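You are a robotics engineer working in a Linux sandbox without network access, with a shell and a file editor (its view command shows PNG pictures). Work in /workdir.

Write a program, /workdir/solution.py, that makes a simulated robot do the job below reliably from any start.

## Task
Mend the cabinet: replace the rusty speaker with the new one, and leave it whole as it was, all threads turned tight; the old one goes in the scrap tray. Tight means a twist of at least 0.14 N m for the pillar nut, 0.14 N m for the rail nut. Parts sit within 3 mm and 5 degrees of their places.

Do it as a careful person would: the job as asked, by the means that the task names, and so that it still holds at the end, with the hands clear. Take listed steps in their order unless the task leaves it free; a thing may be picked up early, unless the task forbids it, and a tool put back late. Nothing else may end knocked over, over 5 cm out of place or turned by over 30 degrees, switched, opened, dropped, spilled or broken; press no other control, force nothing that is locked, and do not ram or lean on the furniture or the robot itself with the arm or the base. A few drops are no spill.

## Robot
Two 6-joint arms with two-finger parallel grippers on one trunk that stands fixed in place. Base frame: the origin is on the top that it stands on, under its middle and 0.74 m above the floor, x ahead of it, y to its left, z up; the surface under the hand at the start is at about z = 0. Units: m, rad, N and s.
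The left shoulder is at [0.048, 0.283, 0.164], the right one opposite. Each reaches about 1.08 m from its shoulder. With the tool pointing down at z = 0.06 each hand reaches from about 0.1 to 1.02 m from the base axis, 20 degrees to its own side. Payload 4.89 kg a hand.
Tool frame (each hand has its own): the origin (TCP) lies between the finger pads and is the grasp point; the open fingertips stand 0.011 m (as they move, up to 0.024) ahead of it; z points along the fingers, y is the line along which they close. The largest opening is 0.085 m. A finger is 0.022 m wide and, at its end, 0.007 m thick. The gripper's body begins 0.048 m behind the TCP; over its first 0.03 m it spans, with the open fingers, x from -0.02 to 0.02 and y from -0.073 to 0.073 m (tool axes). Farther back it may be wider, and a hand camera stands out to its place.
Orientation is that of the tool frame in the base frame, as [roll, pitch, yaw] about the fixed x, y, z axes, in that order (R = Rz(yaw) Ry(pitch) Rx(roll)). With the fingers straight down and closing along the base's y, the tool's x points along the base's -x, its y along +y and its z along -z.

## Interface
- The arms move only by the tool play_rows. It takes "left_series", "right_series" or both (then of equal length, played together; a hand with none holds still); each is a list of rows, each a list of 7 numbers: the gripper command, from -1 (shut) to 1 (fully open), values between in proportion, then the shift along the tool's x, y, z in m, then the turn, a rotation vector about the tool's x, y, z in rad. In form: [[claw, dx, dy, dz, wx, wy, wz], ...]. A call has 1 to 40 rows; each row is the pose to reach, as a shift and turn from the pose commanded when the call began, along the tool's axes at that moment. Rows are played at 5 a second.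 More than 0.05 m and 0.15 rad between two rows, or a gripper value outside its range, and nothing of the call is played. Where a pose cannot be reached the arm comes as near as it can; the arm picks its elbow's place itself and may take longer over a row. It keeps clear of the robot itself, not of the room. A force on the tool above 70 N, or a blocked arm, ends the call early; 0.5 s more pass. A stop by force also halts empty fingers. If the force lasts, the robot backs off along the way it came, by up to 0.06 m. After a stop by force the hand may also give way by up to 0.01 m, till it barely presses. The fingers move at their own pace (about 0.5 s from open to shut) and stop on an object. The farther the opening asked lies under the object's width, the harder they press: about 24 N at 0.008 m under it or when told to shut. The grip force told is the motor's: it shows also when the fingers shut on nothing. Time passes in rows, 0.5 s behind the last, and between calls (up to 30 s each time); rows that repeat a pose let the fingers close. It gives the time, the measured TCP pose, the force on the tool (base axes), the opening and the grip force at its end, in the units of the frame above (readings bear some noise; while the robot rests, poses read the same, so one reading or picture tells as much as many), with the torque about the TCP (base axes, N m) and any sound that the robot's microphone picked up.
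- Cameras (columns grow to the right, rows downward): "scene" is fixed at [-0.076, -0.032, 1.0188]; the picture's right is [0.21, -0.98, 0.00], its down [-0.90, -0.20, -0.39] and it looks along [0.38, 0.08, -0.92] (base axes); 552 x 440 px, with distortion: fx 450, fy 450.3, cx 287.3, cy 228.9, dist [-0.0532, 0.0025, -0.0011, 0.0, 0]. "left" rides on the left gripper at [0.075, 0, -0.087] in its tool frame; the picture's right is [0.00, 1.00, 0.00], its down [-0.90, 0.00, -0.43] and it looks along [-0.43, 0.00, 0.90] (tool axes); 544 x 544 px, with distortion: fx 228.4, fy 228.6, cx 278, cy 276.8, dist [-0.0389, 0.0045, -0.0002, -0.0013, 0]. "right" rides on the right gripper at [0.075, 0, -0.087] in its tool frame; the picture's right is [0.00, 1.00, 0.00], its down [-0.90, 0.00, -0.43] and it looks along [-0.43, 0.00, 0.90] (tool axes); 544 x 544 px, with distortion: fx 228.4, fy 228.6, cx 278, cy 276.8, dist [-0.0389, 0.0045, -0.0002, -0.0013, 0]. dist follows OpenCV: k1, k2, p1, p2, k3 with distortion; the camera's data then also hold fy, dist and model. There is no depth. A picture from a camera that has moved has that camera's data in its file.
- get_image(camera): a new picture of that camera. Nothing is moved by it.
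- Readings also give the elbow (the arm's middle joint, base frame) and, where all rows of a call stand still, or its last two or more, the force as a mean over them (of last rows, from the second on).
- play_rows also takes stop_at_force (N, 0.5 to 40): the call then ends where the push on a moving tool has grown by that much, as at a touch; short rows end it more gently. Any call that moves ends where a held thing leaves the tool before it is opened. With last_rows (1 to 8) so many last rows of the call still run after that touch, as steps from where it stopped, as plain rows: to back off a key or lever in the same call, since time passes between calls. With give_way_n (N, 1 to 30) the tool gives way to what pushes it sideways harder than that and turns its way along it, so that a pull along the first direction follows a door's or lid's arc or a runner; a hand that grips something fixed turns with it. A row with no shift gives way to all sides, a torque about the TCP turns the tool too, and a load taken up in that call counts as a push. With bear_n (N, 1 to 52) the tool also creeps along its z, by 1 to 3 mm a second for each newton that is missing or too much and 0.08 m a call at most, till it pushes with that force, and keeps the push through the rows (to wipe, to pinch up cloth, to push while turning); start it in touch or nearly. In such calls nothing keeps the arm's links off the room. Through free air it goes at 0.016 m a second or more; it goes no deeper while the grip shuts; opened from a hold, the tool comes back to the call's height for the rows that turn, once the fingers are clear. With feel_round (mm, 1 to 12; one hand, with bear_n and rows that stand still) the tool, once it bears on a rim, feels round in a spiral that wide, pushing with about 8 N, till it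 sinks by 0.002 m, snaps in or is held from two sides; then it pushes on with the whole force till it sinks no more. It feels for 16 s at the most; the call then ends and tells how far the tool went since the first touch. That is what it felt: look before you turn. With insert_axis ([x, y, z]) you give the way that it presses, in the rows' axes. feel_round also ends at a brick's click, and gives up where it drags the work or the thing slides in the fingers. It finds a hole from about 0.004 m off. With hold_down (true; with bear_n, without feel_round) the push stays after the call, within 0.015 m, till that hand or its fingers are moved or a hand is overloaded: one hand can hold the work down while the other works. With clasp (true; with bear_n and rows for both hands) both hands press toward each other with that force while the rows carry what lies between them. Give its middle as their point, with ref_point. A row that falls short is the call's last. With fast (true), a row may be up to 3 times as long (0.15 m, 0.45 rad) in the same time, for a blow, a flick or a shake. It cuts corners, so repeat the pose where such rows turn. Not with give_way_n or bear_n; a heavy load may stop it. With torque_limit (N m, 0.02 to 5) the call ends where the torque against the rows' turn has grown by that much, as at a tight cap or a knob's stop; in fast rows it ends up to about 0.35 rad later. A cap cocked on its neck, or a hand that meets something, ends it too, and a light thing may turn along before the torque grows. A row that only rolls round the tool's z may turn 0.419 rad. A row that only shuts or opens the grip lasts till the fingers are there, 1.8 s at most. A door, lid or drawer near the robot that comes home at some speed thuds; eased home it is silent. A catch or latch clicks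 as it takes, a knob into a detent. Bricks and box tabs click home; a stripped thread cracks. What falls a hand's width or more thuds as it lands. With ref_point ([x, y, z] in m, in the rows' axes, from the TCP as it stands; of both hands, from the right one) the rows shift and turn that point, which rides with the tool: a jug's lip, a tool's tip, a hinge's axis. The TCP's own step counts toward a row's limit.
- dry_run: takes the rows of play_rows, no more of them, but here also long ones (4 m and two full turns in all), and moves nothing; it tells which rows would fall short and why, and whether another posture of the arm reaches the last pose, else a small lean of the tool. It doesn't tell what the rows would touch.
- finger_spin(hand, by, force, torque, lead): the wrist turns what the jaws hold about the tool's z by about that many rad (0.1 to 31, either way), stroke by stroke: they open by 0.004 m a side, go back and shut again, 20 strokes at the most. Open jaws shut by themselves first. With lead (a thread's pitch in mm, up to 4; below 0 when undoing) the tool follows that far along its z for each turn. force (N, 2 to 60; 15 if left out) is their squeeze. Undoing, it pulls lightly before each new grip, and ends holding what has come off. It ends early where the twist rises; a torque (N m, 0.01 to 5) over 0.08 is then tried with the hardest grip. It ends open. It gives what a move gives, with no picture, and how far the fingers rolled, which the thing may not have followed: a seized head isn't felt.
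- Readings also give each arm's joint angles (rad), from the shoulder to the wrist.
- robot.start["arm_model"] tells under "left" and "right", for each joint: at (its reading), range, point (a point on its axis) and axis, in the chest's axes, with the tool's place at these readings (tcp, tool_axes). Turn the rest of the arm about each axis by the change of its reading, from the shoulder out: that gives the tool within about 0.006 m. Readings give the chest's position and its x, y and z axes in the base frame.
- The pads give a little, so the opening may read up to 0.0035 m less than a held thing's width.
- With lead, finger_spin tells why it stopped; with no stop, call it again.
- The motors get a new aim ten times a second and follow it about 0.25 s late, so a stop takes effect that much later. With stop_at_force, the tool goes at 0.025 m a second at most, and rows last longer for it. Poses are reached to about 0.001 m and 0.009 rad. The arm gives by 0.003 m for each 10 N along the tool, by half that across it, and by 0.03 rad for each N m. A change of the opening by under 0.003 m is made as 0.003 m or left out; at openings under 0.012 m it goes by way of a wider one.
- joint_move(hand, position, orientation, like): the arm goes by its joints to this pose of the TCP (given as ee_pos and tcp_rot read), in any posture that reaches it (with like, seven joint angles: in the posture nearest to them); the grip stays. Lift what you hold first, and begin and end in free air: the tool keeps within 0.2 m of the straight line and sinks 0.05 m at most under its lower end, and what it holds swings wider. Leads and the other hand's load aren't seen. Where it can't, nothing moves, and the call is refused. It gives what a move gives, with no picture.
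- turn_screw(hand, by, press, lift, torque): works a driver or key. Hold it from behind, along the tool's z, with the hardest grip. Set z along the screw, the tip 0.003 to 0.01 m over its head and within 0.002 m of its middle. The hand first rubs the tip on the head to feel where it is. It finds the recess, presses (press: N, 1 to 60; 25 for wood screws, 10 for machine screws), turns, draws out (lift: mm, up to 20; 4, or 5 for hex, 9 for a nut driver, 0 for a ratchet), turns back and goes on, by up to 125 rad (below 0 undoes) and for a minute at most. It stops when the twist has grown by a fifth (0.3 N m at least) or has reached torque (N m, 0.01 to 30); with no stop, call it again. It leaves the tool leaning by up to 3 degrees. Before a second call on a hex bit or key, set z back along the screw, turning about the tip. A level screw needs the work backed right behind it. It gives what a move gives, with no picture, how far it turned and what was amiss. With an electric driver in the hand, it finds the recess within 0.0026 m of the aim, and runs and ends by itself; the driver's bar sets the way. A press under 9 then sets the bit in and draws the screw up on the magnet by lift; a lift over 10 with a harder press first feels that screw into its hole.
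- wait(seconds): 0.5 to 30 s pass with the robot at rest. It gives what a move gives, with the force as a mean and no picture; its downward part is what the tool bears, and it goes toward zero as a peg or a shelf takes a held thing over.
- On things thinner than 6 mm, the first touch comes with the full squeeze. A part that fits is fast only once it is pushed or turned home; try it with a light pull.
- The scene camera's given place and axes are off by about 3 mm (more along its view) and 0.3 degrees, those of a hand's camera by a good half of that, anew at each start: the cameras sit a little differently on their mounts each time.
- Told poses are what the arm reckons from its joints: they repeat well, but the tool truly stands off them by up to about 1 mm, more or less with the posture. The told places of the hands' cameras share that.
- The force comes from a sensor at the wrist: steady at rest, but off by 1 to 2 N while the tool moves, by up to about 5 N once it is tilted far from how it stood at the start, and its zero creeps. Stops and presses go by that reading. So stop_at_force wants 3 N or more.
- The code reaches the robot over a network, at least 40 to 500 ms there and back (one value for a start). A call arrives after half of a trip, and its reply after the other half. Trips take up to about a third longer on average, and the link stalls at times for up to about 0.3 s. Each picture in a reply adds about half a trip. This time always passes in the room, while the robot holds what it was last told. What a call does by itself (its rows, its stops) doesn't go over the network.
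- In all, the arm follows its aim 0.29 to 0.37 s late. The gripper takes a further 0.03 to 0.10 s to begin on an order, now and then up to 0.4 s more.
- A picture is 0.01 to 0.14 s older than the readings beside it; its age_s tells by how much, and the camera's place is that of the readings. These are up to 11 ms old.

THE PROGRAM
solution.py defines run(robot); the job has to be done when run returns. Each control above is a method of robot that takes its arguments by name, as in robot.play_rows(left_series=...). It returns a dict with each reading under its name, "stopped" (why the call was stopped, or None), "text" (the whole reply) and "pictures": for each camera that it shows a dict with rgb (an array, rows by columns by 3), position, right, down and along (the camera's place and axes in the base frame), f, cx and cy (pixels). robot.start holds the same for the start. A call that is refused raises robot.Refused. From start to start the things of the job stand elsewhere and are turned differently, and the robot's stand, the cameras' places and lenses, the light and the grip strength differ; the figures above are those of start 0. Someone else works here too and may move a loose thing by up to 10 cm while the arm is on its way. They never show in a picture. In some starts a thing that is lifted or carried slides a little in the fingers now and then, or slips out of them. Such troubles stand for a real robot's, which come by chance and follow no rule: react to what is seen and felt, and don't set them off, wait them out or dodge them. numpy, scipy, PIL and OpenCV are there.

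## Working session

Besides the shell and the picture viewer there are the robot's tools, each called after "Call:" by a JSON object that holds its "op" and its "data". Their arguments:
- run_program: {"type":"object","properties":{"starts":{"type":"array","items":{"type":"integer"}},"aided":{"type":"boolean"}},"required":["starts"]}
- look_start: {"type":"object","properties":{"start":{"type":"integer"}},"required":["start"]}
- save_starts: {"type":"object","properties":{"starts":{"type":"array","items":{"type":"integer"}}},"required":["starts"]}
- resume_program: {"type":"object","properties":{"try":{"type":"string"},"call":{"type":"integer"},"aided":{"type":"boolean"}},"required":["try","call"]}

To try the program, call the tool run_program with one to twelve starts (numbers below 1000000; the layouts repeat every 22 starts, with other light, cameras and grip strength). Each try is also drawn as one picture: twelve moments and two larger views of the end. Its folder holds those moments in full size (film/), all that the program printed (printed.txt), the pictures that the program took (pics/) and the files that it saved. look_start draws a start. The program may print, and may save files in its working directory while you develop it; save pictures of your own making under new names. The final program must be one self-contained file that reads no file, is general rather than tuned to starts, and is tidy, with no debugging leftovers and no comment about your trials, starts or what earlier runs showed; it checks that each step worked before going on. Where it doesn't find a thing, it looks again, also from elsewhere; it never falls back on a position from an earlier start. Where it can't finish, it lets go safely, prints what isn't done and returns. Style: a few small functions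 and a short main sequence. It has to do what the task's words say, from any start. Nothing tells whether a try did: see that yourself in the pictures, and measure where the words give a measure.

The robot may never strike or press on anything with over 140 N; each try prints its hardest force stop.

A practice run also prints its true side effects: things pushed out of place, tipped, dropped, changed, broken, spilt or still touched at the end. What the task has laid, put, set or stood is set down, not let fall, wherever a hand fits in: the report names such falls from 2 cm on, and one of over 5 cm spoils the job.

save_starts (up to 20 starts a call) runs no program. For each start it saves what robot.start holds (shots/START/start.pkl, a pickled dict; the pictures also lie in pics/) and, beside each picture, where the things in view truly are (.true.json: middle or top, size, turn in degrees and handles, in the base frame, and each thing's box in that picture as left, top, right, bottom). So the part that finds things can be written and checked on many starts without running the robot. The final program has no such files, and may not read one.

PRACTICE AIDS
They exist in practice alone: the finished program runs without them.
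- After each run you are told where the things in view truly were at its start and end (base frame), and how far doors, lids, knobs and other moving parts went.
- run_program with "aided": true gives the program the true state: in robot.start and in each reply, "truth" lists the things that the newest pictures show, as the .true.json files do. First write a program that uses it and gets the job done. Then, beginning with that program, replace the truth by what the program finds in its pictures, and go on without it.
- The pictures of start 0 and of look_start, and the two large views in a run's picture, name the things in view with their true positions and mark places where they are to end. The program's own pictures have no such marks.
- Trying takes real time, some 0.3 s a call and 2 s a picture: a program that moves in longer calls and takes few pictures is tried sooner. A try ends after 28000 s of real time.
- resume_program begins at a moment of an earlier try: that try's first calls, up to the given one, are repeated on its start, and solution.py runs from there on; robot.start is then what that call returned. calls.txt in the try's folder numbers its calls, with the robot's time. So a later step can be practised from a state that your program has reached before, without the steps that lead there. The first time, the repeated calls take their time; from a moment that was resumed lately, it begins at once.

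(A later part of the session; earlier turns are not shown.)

Call:
{"op": "run_program", "data": {"starts": [26,28,30,34], "aided": true}}

```text
start 26: the program ran to its end; ended at 195 s after 67 calls; force stops 0; side effects: none; picture: runs/008_start26/film.png
truly, at the start (base frame, m): practice cabinet middle [0.227, -0.027, 0.054], turned -91.0 degrees; new speaker middle [0.05, 0.222, 0.026], turned -77.0 degrees; back rail middle [0.214, -0.027, 0.09], turned -91.0 degrees; pillar nut middle [0.173, 0.016, 0.05], turned -91.0 degrees; pillar nut middle [0.257, 0.014, 0.05], turned -91.0 degrees; pillar nut middle [0.171, -0.068, 0.05], turned -91.0 degrees; pillar nut middle [0.255, -0.069, 0.05], turned -91.0 degrees; rail nut middle [0.216, 0.102, 0.104], turned -91.0 degrees; rail nut middle [0.211, -0.156, 0.104], turned -91.0 degrees; rusty speaker middle [0.214, -0.027, 0.042], turned -91.0 degrees; scrap tray top [0.243, 0.25, 0.004], turned -90.0 degrees; leaflet middle [0.468, 0.008, 0.133], turned -91.0 degrees; scrap tray middle [0.243, 0.25, 0.014], turned -90.0 degrees
truly, at the end (base frame, m): practice cabinet middle [0.226, -0.027, 0.054], turned -91.0 degrees; new speaker middle [0.05, 0.222, 0.026], turned -77.0 degrees; back rail middle [0.214, -0.027, 0.09], turned -91.0 degrees; pillar nut middle [0.172, 0.016, 0.05], turned -91.0 degrees; pillar nut middle [0.256, 0.014, 0.05], turned -91.0 degrees; pillar nut middle [0.171, -0.068, 0.05], turned -91.0 degrees; pillar nut middle [0.255, -0.07, 0.05], turned -91.0 degrees; rail nut middle [0.299, -0.305, 0.009], turned -37.0 degrees; rail nut middle [0.299, -0.259, 0.009], turned -35.0 degrees; rusty speaker middle [0.214, -0.027, 0.042], turned -91.0 degrees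; scrap tray top [0.243, 0.25, 0.004], turned -90.0 degrees; leaflet middle [0.468, 0.008, 0.133], turned -91.0 degrees
Stopped: the hand did not get where it was sent. Not done: remove rail nut, remove rail, remove pillar nut, remove pillar nut, remove pillar nut, remove pillar nut, remove rusty speaker, install new speaker, install pillar nut, install pillar nut, install pillar nut, install pillar nut, install rail, install rail nut, install rail nut

start 28: the program ran to its end; ended at 205 s after 67 calls; force stops 0; side effects: none; picture: runs/008_start28/film.png
truly, at the start (base frame, m): practice cabinet middle [0.226, -0.001, 0.054], turned -88.0 degrees; new speaker middle [0.024, 0.232, 0.026], turned -77.0 degrees; back rail middle [0.214, -0.001, 0.09], turned -88.0 degrees; pillar nut middle [0.17, 0.039, 0.05], turned -88.0 degrees; pillar nut middle [0.254, 0.042, 0.05], turned -88.0 degrees; pillar nut middle [0.174, -0.045, 0.05], turned -88.0 degrees; pillar nut middle [0.258, -0.042, 0.05], turned -88.0 degrees; rail nut middle [0.208, 0.127, 0.104], turned -88.0 degrees; rail nut middle [0.219, -0.13, 0.104], turned -88.0 degrees; rusty speaker middle [0.214, -0.001, 0.042], turned -88.0 degrees; scrap tray top [0.243, 0.25, 0.004], turned -90.0 degrees; leaflet middle [0.496, -0.061, 0.133], turned -82.0 degrees; scrap tray middle [0.243, 0.25, 0.014], turned -90.0 degrees
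truly, at the end (base frame, m): practice cabinet middle [0.226, -0.001, 0.054], turned -88.0 degrees; new speaker middle [0.024, 0.232, 0.026], turned -77.0 degrees; back rail middle [0.214, -0.001, 0.09], turned -88.0 degrees; pillar nut middle [0.17, 0.039, 0.05], turned -88.0 degrees; pillar nut middle [0.254, 0.042, 0.05], turned -88.0 degrees; pillar nut middle [0.173, -0.045, 0.05], turned -88.0 degrees; pillar nut middle [0.257, -0.042, 0.05], turned -88.0 degrees; rail nut middle [0.301, -0.305, 0.009], turned -36.0 degrees; rail nut middle [0.301, -0.26, 0.009], turned -14.0 degrees; rusty speaker middle [0.214, -0.001, 0.042], turned -88.0 degrees; scrap tray top [0.243, 0.25, 0.004], turned -90.0 degrees; leaflet middle [0.496, -0.061, 0.133], turned -82.0 degrees
Stopped: the hand did not get where it was sent. Not done: remove rail nut, remove rail, remove pillar nut, remove pillar nut, remove pillar nut, remove pillar nut, remove rusty speaker, install new speaker, install pillar nut, install pillar nut, install pillar nut, install pillar nut, install rail, install rail nut, install rail nut

start 30: the program ran to its end; ended at 196 s after 67 calls; force stops 0; side effects: none; picture: runs/008_start30/film.png
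truly, at the start (base frame, m): practice cabinet middle [0.192, -0.064, 0.054], turned -87.0 degrees; new speaker middle [0.06, 0.161, 0.026], turned -79.0 degrees; back rail middle [0.18, -0.065, 0.09], turned -87.0 degrees; pillar nut middle [0.136, -0.025, 0.05], turned -87.0 degrees; pillar nut middle [0.22, -0.021, 0.05], turned -87.0 degrees; pillar nut middle [0.14, -0.108, 0.05], turned -87.0 degrees; pillar nut middle [0.224, -0.105, 0.05], turned -87.0 degrees; rail nut middle [0.174, 0.064, 0.104], turned -87.0 degrees; rail nut middle [0.186, -0.193, 0.104], turned -87.0 degrees; rusty speaker middle [0.18, -0.065, 0.042], turned -87.0 degrees; scrap tray top [0.243, 0.25, 0.004], turned -90.0 degrees; leaflet middle [0.461, -0.054, 0.133], turned -89.0 degrees
truly, at the end (base frame, m): practice cabinet middle [0.192, -0.064, 0.054], turned -87.0 degrees; new speaker middle [0.06, 0.161, 0.026], turned -79.0 degrees; back rail middle [0.18, -0.065, 0.09], turned -87.0 degrees; pillar nut middle [0.136, -0.024, 0.05], turned -87.0 degrees; pillar nut middle [0.22, -0.021, 0.05], turned -87.0 degrees; pillar nut middle [0.139, -0.108, 0.05], turned -87.0 degrees; pillar nut middle [0.223, -0.105, 0.05], turned -87.0 degrees; rail nut middle [0.301, -0.305, 0.009], turned -56.0 degrees; rail nut middle [0.3, -0.26, 0.009], turned -24.0 degrees; rusty speaker middle [0.18, -0.065, 0.042], turned -87.0 degrees; scrap tray top [0.243, 0.25, 0.004], turned -90.0 degrees; leaflet middle [0.461, -0.054, 0.133], turned -89.0 degrees
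Stopped: the hand did not get where it was sent. Not done: remove rail nut, remove rail, remove pillar nut, remove pillar nut, remove pillar nut, remove pillar nut, remove rusty speaker, install new speaker, install pillar nut, install pillar nut, install pillar nut, install pillar nut, install rail, install rail nut, install rail nut

start 34: the program ran to its end; ended at 201 s after 68 calls; force stops 0; side effects: none; picture: runs/008_start34/film.png
truly, at the start (base frame, m): practice cabinet middle [0.223, -0.008, 0.054], turned -87.0 degrees; new speaker middle [0.047, 0.23, 0.026], turned -86.0 degrees; back rail middle [0.21, -0.009, 0.09], turned -87.0 degrees; pillar nut middle [0.166, 0.031, 0.05], turned -87.0 degrees; pillar nut middle [0.25, 0.035, 0.05], turned -87.0 degrees; pillar nut middle [0.17, -0.053, 0.05], turned -87.0 degrees; pillar nut middle [0.254, -0.048, 0.05], turned -87.0 degrees; rail nut middle [0.203, 0.12, 0.104], turned -87.0 degrees; rail nut middle [0.217, -0.138, 0.104], turned -87.0 degrees; rusty speaker middle [0.21, -0.009, 0.042], turned -87.0 degrees; scrap tray top [0.243, 0.25, 0.004], turned -90.0 degrees; leaflet middle [0.53, 0.04, 0.133], turned -100.0 degrees; scrap tray middle [0.243, 0.25, 0.014], turned -90.0 degrees
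truly, at the end (base frame, m): practice cabinet middle [0.222, -0.008, 0.054], turned -87.0 degrees; new speaker middle [0.047, 0.23, 0.026], turned -86.0 degrees; back rail middle [0.21, -0.009, 0.09], turned -87.0 degrees; pillar nut middle [0.166, 0.031, 0.05], turned -87.0 degrees; pillar nut middle [0.25, 0.035, 0.05], turned -87.0 degrees; pillar nut middle [0.17, -0.053, 0.05], turned -87.0 degrees; pillar nut middle [0.254, -0.049, 0.05], turned -87.0 degrees; rail nut middle [0.301, -0.305, 0.009], turned -38.0 degrees; rail nut middle [0.301, -0.259, 0.009], turned -37.0 degrees; rusty speaker middle [0.21, -0.009, 0.042], turned -87.0 degrees; scrap tray top [0.243, 0.25, 0.004], turned -90.0 degrees
Stopped: the hand did not get where it was sent. Not done: remove rail nut, remove rail, remove pillar nut, remove pillar nut, remove pillar nut, remove pillar nut, remove rusty speaker, install new speaker, install pillar nut, install pillar nut, install pillar nut, install pillar nut, install rail, install rail nut, install rail nut
```

```bash
cd /workdir; cut -c1-220 runs/008_start26/log.txt | grep -v unscrew | head -120; for s in 28 30 34; do tail -n 22 runs/008_start$s/log.txt | head -8| cut -c1-200; done
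```

```text
1 survey.go.play t2 [517.2,-218.6,360.6] q-3.14 F [0.3,0.1,-0.2] T [-0.02,0.04,0.0] w85.3 g0   
2 survey.go.play t4 [517.2,-218.6,360.6] q-3.14 F [0.3,0.1,-0.3] T [-0.02,0.05,0.0] w85.3 g0   
3 survey.go.play t6 [517.2,-218.6,360.6] q-3.14 F [0.3,-0.1,-0.1] T [0.01,0.04,0.0] w85.3 g0   
4 travel.go.play t8 [279.3,-29.6,319.4] q-3.14 F [-0.5,-0.2,-0.1] T [0.02,-0.07,0.01] w85.3 g0   
5 survey.search.look LOOK practice [227,-27,54] y-91 t0; new spea [50,222,26] y-77 t0; back rai [214,-27,90] y-91 t0; pillar n [173,16,50] y-91 t0; pillar n [257,14,50] y-91 t0; pillar n [171,-68,50] y-91 t0; pillar n [2
    = fit (216.4 -28.2 0.0 | -0.00 -0.00 -91.15) 0.54
    = find (216.4 -28.2 0.0 | -0.00 -0.00 -91.15)
6 survey.look LOOK 
7 travel.go.play t15 [216.3,-28.0,200.0] q-1.59 F [0.0,-0.3,0.4] T [0.03,0.01,0.0] w85.3 g0   
8 survey.roll.play t17 [216.2,-28.0,199.9] q-0.09 F [-0.1,0.7,0.3] T [-0.1,0.0,-0.01] w85.3 g0   
9 survey.look LOOK 
10 survey.roll.play t19 [216.3,-28.1,199.7] q-3.09 F [0.2,0.2,0.3] T [-0.06,0.03,-0.01] w85.3 g0   
11 survey.look LOOK 
12 survey.roll.play t21 [216.6,-28.0,200.2] q-1.59 F [0.0,0.6,0.2] T [-0.1,0.0,0.0] w85.3 g0   
13 survey.look LOOK 
    = bore [256.99, -70.61, 81.0]
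    = bore [172.42, -69.06, 81.0]
    = bore [173.87, 15.7, 81.0]
    = bore [258.44, 14.09, 81.0]
    = bore [254.72, -68.99, 81.0]
    = bore [169.06, -67.5, 81.0]
    = bore [170.65, 17.93, 81.0]
    = bore [256.03, 16.47, 81.0]
    = bore [257.8, -70.02, 81.0]
    = bore [172.74, -68.49, 81.0]
    = bore [174.14, 16.75, 81.0]
    = bore [259.34, 15.22, 81.0]
    = bore [257.1, -68.05, 81.0]
    = bore [171.71, -66.58, 81.0]
    = bore [173.25, 18.83, 81.0]
    = bore [258.49, 17.27, 81.0]
    = calibrate [0.21, -1.09, 2.49, 3.13, 1.17, 4.96] [[255.54, -69.23, 80.83], [171.55, -67.36, 81.19], [173.34, 16.73, 81.06], [257.28, 14.87, 80.97]]
    = fit (214.2 -27.0 -0.0 | -0.00 -0.00 -91.31) 0.84
14 travel.go.play t24 [339.1,-330.7,319.6] q-1.80 F [-0.1,0.2,0.0] T [-0.05,-0.01,-0.01] w85.3 g0   
15 survey.choose_spots.look LOOK 
    = bare True
    = bare True
    = bare True
    = bare True
    = bare True
    = bare True
    = bare True
    = bare True
    = bare True
    = bare True
16 travel.go.play t27 [213.1,-27.5,198.3] q-1.59 F [0.0,0.5,-0.3] T [-0.06,0.01,0.0] w85.3 g0   
17 take_out.find_cabinet.look LOOK 
    = fit (213.6 -26.2 -0.0 | 0.00 -0.00 -91.31) 0.84
18 travel.go.play t28 [211.2,-154.4,199.3] q-1.59 F [-0.5,0.3,0.0] T [-0.08,-0.07,-0.01] w31.6 g0   
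19 travel.go.play t29 [211.5,-154.0,155.0] q-1.59 F [0.1,0.4,0.2] T [-0.07,0.03,-0.02] w31.6 g0   
20 move.take_out.look LOOK 
    = bore [212.6, -155.08, 113.0]
21 take_out.go.play t31 [212.4,-154.9,125.0] q-1.59 F [-0.2,0.3,0.7] T [-0.03,-0.03,0.01] w31.6 g0 {'stop_at_force': 8}  
30 hold.grip.play t92 [213.0,-155.2,131.9] q0.32 F [0.1,0.4,-0.5] T [-0.07,0.04,0.0] w24.1 g38   
31 lift.go.play t93 [212.3,-155.5,157.4] q0.32 F [-0.2,-0.1,-0.1] T [0.0,-0.03,-0.01] w24.1 g38 {'stop_at_force': 15}  
32 take_out.roll.play t95 [212.4,-155.6,157.2] q-1.58 F [-0.3,-0.1,-0.7] T [0.0,-0.04,-0.01] w24.1 g39   
33 rise.go.play t96 [212.6,-155.7,199.4] q-1.58 F [-0.1,0.2,-0.5] T [-0.02,-0.02,-0.01] w24.1 g39   
34 travel.go.play t97 [300.0,-260.7,199.3] q-1.80 F [-0.3,0.4,-0.2] T [-0.07,-0.03,0.0] w24.1 g39   
35 park.set_down.look LOOK practice [226,-27,54] y-91 t0; pillar n [255,-70,50] y-91 t0; rail nut [300,-259,179] y-35 t1
    = bore [300.43, -258.93, 187.12]
    = in_hand (0.0 0.0 -27.1 | 0.00 0.00 0.00)
36 set_down.go.play t99 [299.5,-260.4,39.9] q-1.80 F [0.0,-0.2,0.3] T [-0.01,0.01,0.0] w24.1 g39   
37 touch.go.play t101 [299.7,-260.6,29.1] q-1.80 F [0.0,0.3,0.5] T [-0.06,-0.02,-0.01] w24.1 g38 {'stop_at_force': 4} STOP6: the force on the tool changed by as much  
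38 release.grip.play t102 [299.6,-260.6,29.1] q-1.80 F [-0.1,0.2,0.2] T [-0.05,-0.01,-0.01] w31.6 g0   
39 rise.go.play t103 [299.5,-260.2,119.6] q-1.80 F [-0.4,-0.3,-0.2] T [0.03,-0.05,-0.02] w31.6 g0   
40 rise.go.play t104 [300.2,-260.2,199.2] q-1.80 F [-0.2,0.0,0.1] T [-0.02,-0.04,-0.01] w31.6 g0   
41 travel.go.play t106 [213.1,-25.4,200.0] q-1.59 F [-0.4,0.5,0.0] T [-0.06,-0.04,0.0] w31.6 g0   
42 take_out.find_cabinet.look LOOK rail nut [299,-259,9] y-35 t0
    = fit (213.6 -26.5 -0.0 | -0.00 -0.00 -91.27) 0.84
43 travel.go.play t108 [216.1,103.2,199.7] q-1.59 F [0.2,-0.1,-0.2] T [0.01,0.02,0.0] w31.6 g0   
44 travel.go.play t108 [216.2,102.9,155.2] q-1.59 F [-0.7,0.2,0.3] T [-0.04,-0.09,0.0] w31.6 g0   
45 move.take_out.look LOOK 
    = bore [216.92, 102.34, 113.0]
46 take_out.go.play t111 [216.8,101.7,124.4] q-1.59 F [0.2,-0.2,-0.1] T [0.01,0.03,0.0] w31.6 g0 {'stop_at_force': 8}  
55 hold.grip.play t171 [216.7,102.4,131.8] q0.85 F [-0.1,0.5,-0.2] T [-0.07,-0.01,-0.01] w24.1 g38   
56 lift.go.play t176 [216.5,102.3,143.8] q-1.94 F [-0.3,0.0,-0.2] T [-0.01,-0.04,-0.01] w24.1 g38 {'stop_at_force': 15}  
57 lift.go.play t181 [217.4,102.4,154.9] q-4.73 F [-0.3,0.2,0.1] T [-0.05,-0.04,-0.01] w24.1 g38 {'stop_at_force': 15}  
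58 lift.go.play t182 [217.7,101.6,156.3] q-5.17 F [-0.4,0.4,0.1] T [-0.07,-0.04,-0.01] w24.1 g39 {'stop_at_force': 15}  
59 take_out.roll.play t185 [217.6,101.6,155.8] q-1.60 F [-0.6,0.5,-0.5] T [-0.09,-0.08,0.0] w24.1 g38   
60 rise.go.play t186 [217.5,101.4,199.3] q-1.59 F [-0.7,0.0,-0.7] T [0.0,-0.1,-0.01] w24.1 g38   
61 travel.go.play t188 [401.6,-271.1,197.6] q-1.55 F [-0.5,0.8,-0.4] T [-0.12,-0.06,0.01] w24.1 g38   
PRINT Stopped: the hand did not get where it was sent. Not done: remove rail nut, remove rail, remove pillar nut, remove pillar nut, remove pillar nut, remove pillar nut, remove rusty speaker, install new speaker, instal
62 park.set_down.look LOOK pillar n [172,16,50] y-91 t0; pillar n [256,14,50] y-91 t0; rail nut [401,-271,177] y-23 t0
    = bore [402.14, -271.16, 185.74]
    = in_hand (0.0 0.0 -28.9 | 0.00 0.00 0.00)
63 set_down.go.play t190 [299.2,-304.6,41.4] q-1.80 F [-0.6,0.5,0.0] T [-0.07,-0.08,0.0] w24.1 g39   
64 touch.go.play t192 [299.9,-304.7,29.1] q-1.79 F [-0.6,0.6,0.3] T [-0.08,-0.09,0.01] w24.1 g38 {'stop_at_force': 4} STOP7: the force on the tool changed by as much  
65 release.grip.play t193 [299.9,-304.7,29.0] q-1.79 F [-0.5,0.6,0.1] T [-0.1,-0.09,0.01] w31.6 g0   
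66 rise.go.play t194 [299.3,-305.4,120.4] q-1.80 F [0.0,0.3,0.0] T [-0.04,0.01,-0.02] w31.6 g0   
67 rise.go.play t196 [299.1,-305.2,299.7] q-1.79 F [-0.3,0.4,0.0] T [-0.07,-0.05,-0.02] w31.6 g0   
49 take_out.unscrew.play t134 [208.2,127.6,126.5] q0.82 F [0.7,1.4,-4.1] T [-0.03,0.03,0.01] w22.0 g27   
50 take_out.unscrew.play t143 [208.1,127.6,126.9] q0.95 F [3.3,1.9,-3.8] T [0.15,-0.06,0.01] w23.9 g30   
51 take_out.unscrew.play t152 [208.1,127.4,127.4] q0.89 F [0.2,0.8,-4.4] T [0.01,-0.02,0.01] w22.0 g27   
52 take_out.unscrew.play t160 [208.2,127.4,128.4] q0.84 F [0.1,0.7,-4.2] T [0.05,-0.06,-0.01] w23.9 g30   
53 take_out.unscrew.play t169 [208.4,127.5,129.2] q0.80 F [0.3,0.8,-4.4] T [0.03,-0.03,-0.02] w22.0 g27   
54 take_out.unscrew.play t178 [208.0,127.4,132.4] q0.92 F [-0.1,-0.4,1.0] T [0.03,-0.01,0.0] w23.9 g31   
55 hold.grip.play t179 [208.0,127.4,132.4] q0.92 F [-0.0,-0.3,1.0] T [0.02,-0.02,0.0] w23.9 g30   
56 lift.go.play t184 [207.9,127.6,143.4] q-1.87 F [-0.1,0.0,0.4] T [-0.01,0.0,-0.01] w23.9 g30 {'stop_at_force': 15}  
49 take_out.unscrew.play t128 [174.0,64.3,126.3] q0.82 F [0.7,0.3,-6.2] T [-0.03,0.12,-0.01] w22.5 g29   
50 take_out.unscrew.play t137 [173.9,64.7,127.3] q0.95 F [0.1,0.9,-5.5] T [0.11,0.01,0.02] w24.0 g34   
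51 take_out.unscrew.play t145 [173.9,64.7,127.8] q0.90 F [0.3,1.1,-6.1] T [-0.01,0.01,-0.01] w22.5 g29   
52 take_out.unscrew.play t154 [174.0,64.6,129.0] q0.85 F [1.5,0.6,-5.7] T [0.09,0.12,0.02] w24.0 g31   
53 take_out.unscrew.play t162 [174.1,64.7,129.5] q0.80 F [4.2,0.8,-5.5] T [0.08,0.07,-0.01] w22.5 g29   
54 take_out.unscrew.play t171 [173.9,64.7,132.2] q0.92 F [0.1,-0.0,-0.2] T [-0.02,-0.03,0.0] w24.0 g32   
55 hold.grip.play t172 [173.8,64.7,132.2] q0.92 F [0.0,0.0,-0.2] T [-0.01,-0.01,0.01] w24.0 g32   
56 lift.go.play t177 [173.8,64.8,143.7] q-1.87 F [0.7,-0.3,-0.7] T [0.03,0.08,0.01] w24.0 g32 {'stop_at_force': 15}  
50 take_out.unscrew.play t132 [202.5,119.6,126.6] q0.82 F [-0.3,1.0,-5.2] T [-0.02,-0.1,-0.03] w22.8 g19   
51 take_out.unscrew.play t140 [202.6,119.5,127.1] q0.95 F [0.3,0.7,-5.3] T [0.02,-0.01,-0.03] w24.0 g22   
52 take_out.unscrew.play t149 [202.5,119.6,128.1] q0.90 F [0.1,0.7,-5.4] T [0.0,-0.07,-0.03] w22.3 g19   
53 take_out.unscrew.play t158 [203.1,119.7,128.9] q0.85 F [0.1,0.7,-5.4] T [0.08,-0.06,-0.04] w24.0 g21   
54 take_out.unscrew.play t166 [203.1,119.8,129.4] q0.80 F [0.2,0.7,-5.3] T [-0.05,-0.01,0.0] w22.3 g18   
55 take_out.unscrew.play t175 [202.6,119.7,132.5] q0.92 F [-0.3,-0.2,-0.4] T [0.06,-0.02,-0.02] w24.0 g22   
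56 hold.grip.play t176 [202.6,119.7,132.5] q0.92 F [-0.2,-0.2,-0.4] T [0.03,-0.05,-0.02] w24.0 g22   
57 lift.go.play t180 [202.6,119.4,143.5] q-1.87 F [-0.4,-0.3,-0.8] T [0.02,-0.06,-0.01] w24.0 g22 {'stop_at_force': 15}  
```

```bash
cd /workdir && sed -n 1,380p dev/sol.py
```

```text
"""Replaces the cabinet's rusty speaker with the new one, using the right hand and its camera.

Poses are 4 x 4 matrices with z up. A part's origin is the middle of its foot. The hand's
pose is the tool frame turned over about its x, so that x points to the camera.
"""
from dataclasses import dataclass

import cv2
import numpy as np
from scipy.ndimage import gaussian_filter1d
from scipy.optimize import least_squares
from scipy.spatial.transform import Rotation

inv = np.linalg.inv


def pose(x=0.0, y=0.0, z=0.0, yaw=0.0, rotation=None):
    T = np.eye(4)
    T[:3, :3] = turned([0, 0, yaw]) if rotation is None else rotation
    T[:3, 3] = x, y, z
    return T


def turned(vector):
    return Rotation.from_rotvec(vector).as_matrix()


def heading(T):
    return np.arctan2(T[1, 0], T[0, 0])


def lean(T):
    return np.arccos(min(T[2, 2], 1.0))


def placed(T, points):
    return np.asarray(points) @ T[:3, :3].T + T[:3, 3]


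def at_height(T, z):
    return pose(z=z - T[2, 3]) @ T


FLIP = np.diag([1.0, -1.0, -1.0, 1.0])
CAMERA = pose(0.075, 0, 0.0878, rotation=np.transpose([[0, -1, 0], [-0.90297, 0, 0.4297], [-0.4297, 0, -0.90297]]))
HIGH = 0.2                   # with the hand this high, a held part clears the cabinet
EIGHTH = np.pi / 4           # a nut has a flat every eighth of a turn
PITCH = 0.0008
LOOKOUTS = [pose(0.28, -0.03, 0.32, -np.pi), pose(0.22, 0.17, 0.3, -2.0), pose(0.33, -0.36, 0.32, -2.0),
            pose(0.45, -0.42, 0.34, -np.pi), pose(0.25, -0.15, 0.32, -4.2)]
NUT_SPOTS = [pose(0.3, -0.26 - 0.045 * k, 0, -1.8) for k in range(6)] + [pose(0.42, -0.57, 0, -2.4), pose(0.6, -0.43, 0, -2.4)]
RAIL_SPOTS = [pose(0.48, -0.475, 0, -0.8), pose(0.49, -0.5, 0, -np.pi)]


class Trouble(Exception):
    """A step that could not be done."""


class Slipped(Trouble):
    """The held part has left the fingers."""


# ---------------------------------------------------------------- the things

def box(half_x, half_y, z, outward=1):
    """Edge points of a rectangle, as rows of place and normal."""
    xs, ys = (np.arange(0.003, half - 0.004, 0.004) for half in (half_x, half_y))
    return np.array([[a * x, b * half_y, z, 0, b * outward, 0] for x in xs for a in (1, -1) for b in (1, -1)]
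                    + [[a * half_x, b * y, z, a * outward, 0, 0] for y in ys for a in (1, -1) for b in (1, -1)])


def ring(radius, z):
    return np.array([[radius * np.cos(a), radius * np.sin(a), z, np.cos(a), np.sin(a), 0]
                     for a in np.arange(40) * np.pi / 20])


def shares(rgb):
    return np.moveaxis(rgb / (rgb.sum(-1, keepdims=True) + 20), -1, 0)


def yellow(rgb):
    return np.clip(rgb[..., :2].min(-1) - rgb[..., 2], 0, None) / 100


def red(rgb):
    r, g, b = shares(rgb)
    return np.clip((r - np.maximum(g, b)) * 5 - 1, 0, 1)


def blue(rgb):
    r, g, b = shares(rgb)
    return np.clip((b - np.maximum(r, g)) * 10 - 0.5, 0, 1)


def not_mat(rgb):
    r, g, _ = shares(rgb)
    return np.clip((r - g) * 12 + 1.4, 0, 1)


@dataclass(eq=False)
class Kind:
    """How a kind of thing looks and how it is held."""
    colour: callable            # tells it from what lies round it
    outline: np.ndarray         # the edge of that colour
    edges: np.ndarray = None    # what its exact pose is fitted to; a nut goes by its bore instead
    oblong: bool = False
    grasp: np.ndarray = None    # the hand's pose on it
    width: float = 0.022
    opening: float = 0.032      # the jaws round it
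    squeeze: float = 0.013      # the opening asked to hold it

    @property
    def top(self):
        return np.array([0, 0, self.outline[0, 2]])


RIM, FLANGE, LABEL, PLANK = box(0.1338, 0.1032, 0.084), box(0.052, 0.052, 0.003), ring(0.02, 0.052), box(0.139, 0.026, 0.012)
CABINET = Kind(yellow, np.vstack([RIM, box(0.123, 0.093, 0.084, -1)]), RIM, True)
TRAY = Kind(red, box(0.08, 0.075, 0.028), box(0.08, 0.075, 0.028), True)
RAIL = Kind(not_mat, PLANK, PLANK, True, pose(0.02, 0, 0.023), 0.052, 0.07, 0.04)
SPEAKER = Kind(blue, LABEL, np.vstack([FLANGE[FLANGE[:, 0] > -0.01], LABEL]), False, pose(z=0.057), 0.056, 0.075, 0.035)
RAIL_NUT = Kind(not_mat, ring(0.012, 0.017), grasp=pose(z=0.029))
PILLAR_NUT = Kind(not_mat, ring(0.012, 0.062), grasp=pose(z=0.074))
NUTS = RAIL_NUT, PILLAR_NUT


@dataclass(eq=False)
class Part:
    name: str
    kind: Kind
    home: np.ndarray = None     # its place in the cabinet's frame
    stud_top: float = 0.0       # how high the studs reach that it goes over
    at: np.ndarray = None       # where it was last seen outside the cabinet
    held: np.ndarray = None     # its pose in the hand


# ---------------------------------------------------------------- seeing

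class View:
    """A picture of the hand's camera. mount corrects the camera's told place on the hand."""

    def __init__(self, picture, mount, opening):
        self.lens, self.opening = picture, opening
        self.rgb = picture["rgb"].astype(np.float32)
        axes = Rotation.from_matrix(np.transpose([picture[k] for k in ("right", "down", "along")]))
        self.told = pose(*picture["position"], rotation=axes.as_matrix())
        self.hand = self.told @ inv(CAMERA)
        self.set_mount(mount)

    def set_mount(self, mount):
        self.camera = self.told @ pose(*mount[:3], rotation=turned(mount[3:]))
        return self

    def project(self, points):
        c = self.lens
        q = (points - self.camera[:3, 3]) @ self.camera[:3, :3]
        x, y = (np.clip(q[..., i] / np.maximum(q[..., 2], 1e-3), -2, 2) for i in (0, 1))
        k1, k2, p1, p2, _ = c["dist"]
        r = x * x + y * y
        gain = 1 + k1 * r + k2 * r * r
        return np.stack([c["f"] * (x * gain + 2 * p1 * x * y + p2 * (r + 2 * x * x)) + c["cx"],
                         c["fy"] * (y * gain + p1 * (r + 2 * y * y) + 2 * p2 * x * y) + c["cy"]], -1)

    def shows(self, points):
        """Which points lie in the picture and not behind the fingers."""
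        uv = self.project(points)
        u, v = np.moveaxis(uv - [self.lens["cx"], self.lens["cy"]], -1, 0)
        inside = (uv > 4).all(-1) & (uv < self.rgb.shape[1] - 5).all(-1)
        return inside & ((v < 18) | ((abs(u) < 850 * self.opening) & (v < 135)))

    def colours(self, points):
        uv = self.project(points).astype(np.float32)
        return cv2.remap(self.rgb, uv, None, cv2.INTER_CUBIC, borderMode=cv2.BORDER_REPLICATE).clip(0, 255)


def grid(centre, half, step):
    """A level square of points round the centre."""
    a = np.arange(-round(half / step), round(half / step) + 1) * step
    x, y = np.meshgrid(a, a)
    return np.stack([x, y, 0 * x], -1) + centre


def matches(view, kind, near, reach):
    """Poses within reach of a guess where the kind's colour fills its outline, likeliest first."""
    size = np.linalg.norm(kind.outline[:, :2], axis=1).max()
    step = 0.003 if kind.oblong else 0.001
    n = int(size / step) + 4
    points = grid(near[:3, 3] + kind.top, reach + size + 0.01, step)
    colour = kind.colour(view.colours(points)) * view.shows(points)
    yaws = heading(near) + (np.radians(np.arange(-90, 90, 2.5)) if kind.oblong else np.zeros(1))
    scores = []
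    for yaw in yaws:
        kernel = np.zeros((2 * n + 1, 2 * n + 1), np.float32)
        for side in (-1, 1):
            xy = placed(pose(yaw=yaw), kind.outline[:, :3] + 1.7 * step * side * kind.outline[:, 3:])
            np.add.at(kernel, tuple(np.round(xy[:, 1::-1].T / step).astype(int) + n), -side / len(xy))
        scores.append(cv2.filter2D(colour, -1, kernel))
    best, turn = np.max(scores, 0), np.argmax(scores, 0)
    distance = np.linalg.norm(points[..., :2] - near[:2, 3], axis=-1)
    best = best - 0.5 * distance
    peaks = (best == cv2.dilate(best, np.ones((15, 15)))) & (best > 0.25) & (distance < reach)
    found = sorted(zip(*np.nonzero(peaks)), key=lambda k: 2 * distance[k] - best[k])
    return [pose(*points[k][:2], near[2, 3], yaws[turn[k]]) for k in found[:12]]


def edge_offsets(view, points, normals, reach, pixel):
    """How far along each normal the strongest step in colour lies, and whether there is one."""
    t = np.arange(-8 * (reach + 2), 8 * (reach + 2) + 1) * pixel / 8
    colours = view.colours(points[:, None] + t[:, None] * normals[:, None])
    slope = np.linalg.norm(gaussian_filter1d(colours, 6, axis=1, order=1), axis=2)[:, 16:-16]
    k = slope.argmax(1)
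    return t[16:-16][k], (slope.max(1) > 0.6) & (k > 0) & (k < slope.shape[1] - 1)


def fit(view, edges, guess, level=True):
    """The pose that lays the edges on the picture's, and the share of them that agree."""
    T, total = guess, np.zeros(6)
    slack = np.array([0.01, 0.01, 1e-5, 1e-5, 1e-5, 0.1] if level else [0.01, 0.01, 0.003, 0.05, 0.05, 0.1])
    for reach in (5, 3, 2, 2):
        seen = edges[view.shows(placed(T, edges[:, :3]))]
        if len(seen) < 0.3 * len(edges):
            return T, 0.0
        points, normals = placed(T, seen[:, :3]), seen[:, 3:] @ T[:3, :3].T
        rays = points - view.camera[:3, 3]
        pixel = np.median(np.linalg.norm(rays, axis=1)) / view.lens["f"]
        offset, clear = edge_offsets(view, points, normals, reach, pixel)
        along = normals - np.outer((normals * rays).sum(1) / (rays @ T[:3, 2]), T[:3, 2])
        A, change = np.hstack([along, np.cross(points - T[:3, 3], along)]), np.zeros(6)
        for width in np.geomspace(reach, reach / 3, 6) * pixel:
            weight = clear / (1 + ((offset - A @ change) / width) ** 2) ** 2 / pixel ** 2
            change = np.linalg.solve(A.T * weight @ A + np.diag(slack ** -2), A.T * weight @ offset - total / slack ** 2)
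        T, total = pose(*T[:3, 3] + change[:3], rotation=turned(change[3:]) @ T[:3, :3]), total + change
    return T, np.mean(clear & (abs(offset - A @ change) < pixel))


def bore(view, guess, reach=0.006):
    """The middle of the dark bore in a nut's top, at the height of the guess, or None."""
    def mean(image, mask):
        return cv2.filter2D(image, -1, mask / mask.sum())

    points = grid(guess, reach + 0.01, 0.0004)
    light = np.log(view.colours(points).mean(-1) + 8)
    r = np.linalg.norm(grid(0, 0.0088, 0.0004), axis=-1)
    core, top = r < 0.002, (r > 0.004) & (r < 0.008)
    spread = np.sqrt(np.maximum(mean(light ** 2, top) - mean(light, top) ** 2, 0))
    score = (mean(light, top) - mean(light, core) - 2 * spread) * (np.linalg.norm(points - guess, axis=-1) < reach)
    if score.max() < 0.15:
        return None
    middle, around = points[np.unravel_index(score.argmax(), score.shape)], grid(0, 0.007, 0.0002)
    r, plane = np.linalg.norm(around, axis=-1), around + [0, 0, 1]
    for _ in range(4):
        light, top = view.colours(middle + around).mean(-1), (r > 0.0045) & (r < 0.007)
        dark = 1 - light / np.maximum(plane @ np.linalg.lstsq(plane[top], light[top], rcond=None)[0], 1)
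        weight = (np.clip(dark / max(np.percentile(dark[r < 0.002], 70), 0.01), 0.15, 0.8) - 0.15) * (r < 0.0042)
        middle = middle + np.tensordot(weight, around, 2) / (weight.sum() + 1e-9)
    return middle


def terminal_yaw(view, T):
    """The way in which a speaker's red terminal points, or None."""
    a = np.radians(np.arange(0, 360, 2))
    points = T[:3, 3] + np.array([[[r * np.cos(b), r * np.sin(b), 0.012] for b in a] for r in (0.046, 0.048, 0.05)])
    redness = gaussian_filter1d((red(view.colours(points)) * view.shows(points)).mean(0), 7, mode="wrap")
    return a[redness.argmax()] if redness.max() > 0.25 else None


def refine(view, kind, guess):
    """The exact pose of a thing that seems to stand at the guess, or None if it isn't there."""
    if kind in NUTS:
        middle = bore(view, placed(guess, kind.top))
        return None if middle is None else pose(*middle - kind.top, heading(guess))
    if kind is SPEAKER:
        yaw = terminal_yaw(view, guess)
        if yaw is None:
            return None
        guess = pose(*guess[:3, 3], yaw)
    T, agree = fit(view, kind.edges, guess)
    return T if agree > 0.45 else None


def find(view, kind, near, reach, others=()):
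    """The pose of a thing within reach of a guess, or None. others are the tops of known look-alikes."""
    for guess in matches(view, kind, near, reach):
        pixel = view.project(placed(guess, kind.top))
        if all(np.linalg.norm(view.project(other) - pixel) > 8 for other in others):
            T = refine(view, kind, guess)
            if T is not None:
                return T
    return None


def in_hand(view, part):
    """The pose of the held part in the hand, which may have slid down since it was last seen."""
    kind, guess = part.kind, view.hand @ part.held
    if kind not in NUTS:
        fits = [fit(view, kind.edges, pose(z=-slide) @ guess, level=False) for slide in (0, 0.004, 0.008)]
        T, agree = max(fits, key=lambda f: f[1])
        return inv(view.hand) @ T if agree > 0.5 else part.held
    top = placed(guess, kind.top)
    middle = bore(view, top, 0.008)
    if middle is None:
        return part.held
    ray = middle - view.camera[:3, 3]
    return pose(z=ray[2] * (top - middle)[:2] @ ray[:2] / (ray[:2] @ ray[:2])) @ part.held


def bare(view, spot, kind):
    """Whether nothing but the mat shows where a thing would stand."""
    points = placed(spot, kind.outline[:, :3] * [1, 1, 0] * np.array([0.3, 0.7, 1.2])[:, None, None])
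    return view.shows(points).all() and not_mat(view.colours(points)).mean() < 0.4


def calibrate(views, tops):
    """The camera's true mount and the nuts' tops, from pictures that show them from several sides, or None."""
    sightings = [(view, i, bore(view, top, 0.01)) for view in views for i, top in enumerate(tops)]
    sightings = [(view, i, view.project(middle)) for view, i, middle in sightings if middle is not None]

    def misfit(x):
        points = x[6:].reshape(-1, 3)
        return np.concatenate([view.set_mount(x[:6]).project(points[i]) - pixel for view, i, pixel in sightings]
                              + [x[:3] * 50, x[3:6] * 33, (points[:, 2] - tops[:, 2]) * 330])
    result = least_squares(misfit, np.r_[np.zeros(6), tops.ravel()], x_scale=1e-3, loss="soft_l1", f_scale=0.2)
    if len(sightings) < 10 or np.median(abs(result.fun)) > 0.3:
        return None
    return result.x[:6], result.x[6:].reshape(-1, 3)


# ---------------------------------------------------------------- moving

def row(opening, z=0.0, roll=0.0):
    return [[opening, 0, 0, z, 0, 0, roll]]


def rolls(opening, start, end, z=0.0):
    """Rows that roll the wrist, counter-clockwise as seen from above."""
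    return [row(opening, z, a)[0] for a in np.linspace(start, end, int(abs(end - start) / 0.41) + 2)[1:]]


class Hand:
    """One arm with its gripper and camera. Its rows are in the hand's axes, with the opening in m."""

    def __init__(self, robot, side):
        self.robot, self.side = robot, side
        self.mount, self.asked, self.part = np.zeros(6), 0.085, None
        self.read(robot.start)
        self.aim = self.pose

    def read(self, reply):
        r = {name[len(self.side) + 1:]: value for name, value in reply.items() if name.startswith(self.side)}
        self.pose = pose(*r["ee_pos"], rotation=Rotation.from_euler("xyz", r["tcp_rot"]).as_matrix()) @ FLIP
        self.width, self.push, self.twist = r["width"], r.get("mean force", r["wrist_force"])[2], r["ft_torque"][2]
        self.room_cw, self.room_ccw = np.abs(r.get("joints allow a turn about the tool's z of", [0, 0]))
        joints = r["joint angles"]
        self.wrist = (joints[0] - joints[6]) * (1 if self.side == "right" else -1) - np.pi

    def play(self, rows, **options):
        """Plays the rows and tells whether they were stopped."""
        series = [[min(w / 0.0425 - 1, 1.0), x, -y, -z, a, -b, -c] for w, x, y, z, a, b, c in np.array(rows, float).tolist()]
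        reply = self.robot.play_rows(**{self.side + "_series": series}, **options)
        self.read(reply)
        self.asked, last = rows[-1][0], pose(*rows[-1][1:4], rotation=turned(rows[-1][4:]))
        self.aim = self.pose if reply["stopped"] or "bear_n" in options else self.aim @ last
        if self.part and self.width < self.part.kind.width - 0.005:
            raise Slipped(f"the {self.part.name} slipped out of the fingers")
        return bool(reply["stopped"])

    def go(self, target, opening=None, step=0.048, **options):
        """Moves straight to the pose and tells whether a touch stopped it."""
        ends = []
        for T, near in ((self.aim, self.wrist), (target, -2.6)):
            yaw = near + (heading(T) - near + np.pi) % (2 * np.pi) - np.pi
            ends.append(np.r_[T[:3, 3], yaw, Rotation.from_matrix((pose(yaw=-yaw) @ T)[:3, :3]).as_rotvec()])
        change = ends[1] - ends[0]
        n = int(max(np.linalg.norm(change[:3]) / step, np.linalg.norm(change[3:]) / 0.14)) + 1
        way = [pose(*v[:4]) @ pose(rotation=turned(v[4:])) for v in np.linspace(*ends, n + 1)[1:]]
        for i in range(0, n, 20):
            steps = [inv(self.aim) @ T for T in way[i:i + 20]]
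            rows = [[opening or self.asked, *T[:3, 3], *Rotation.from_matrix(T[:3, :3]).as_rotvec()] for T in steps]
            if self.play(rows, **options) and options:
                return True
```

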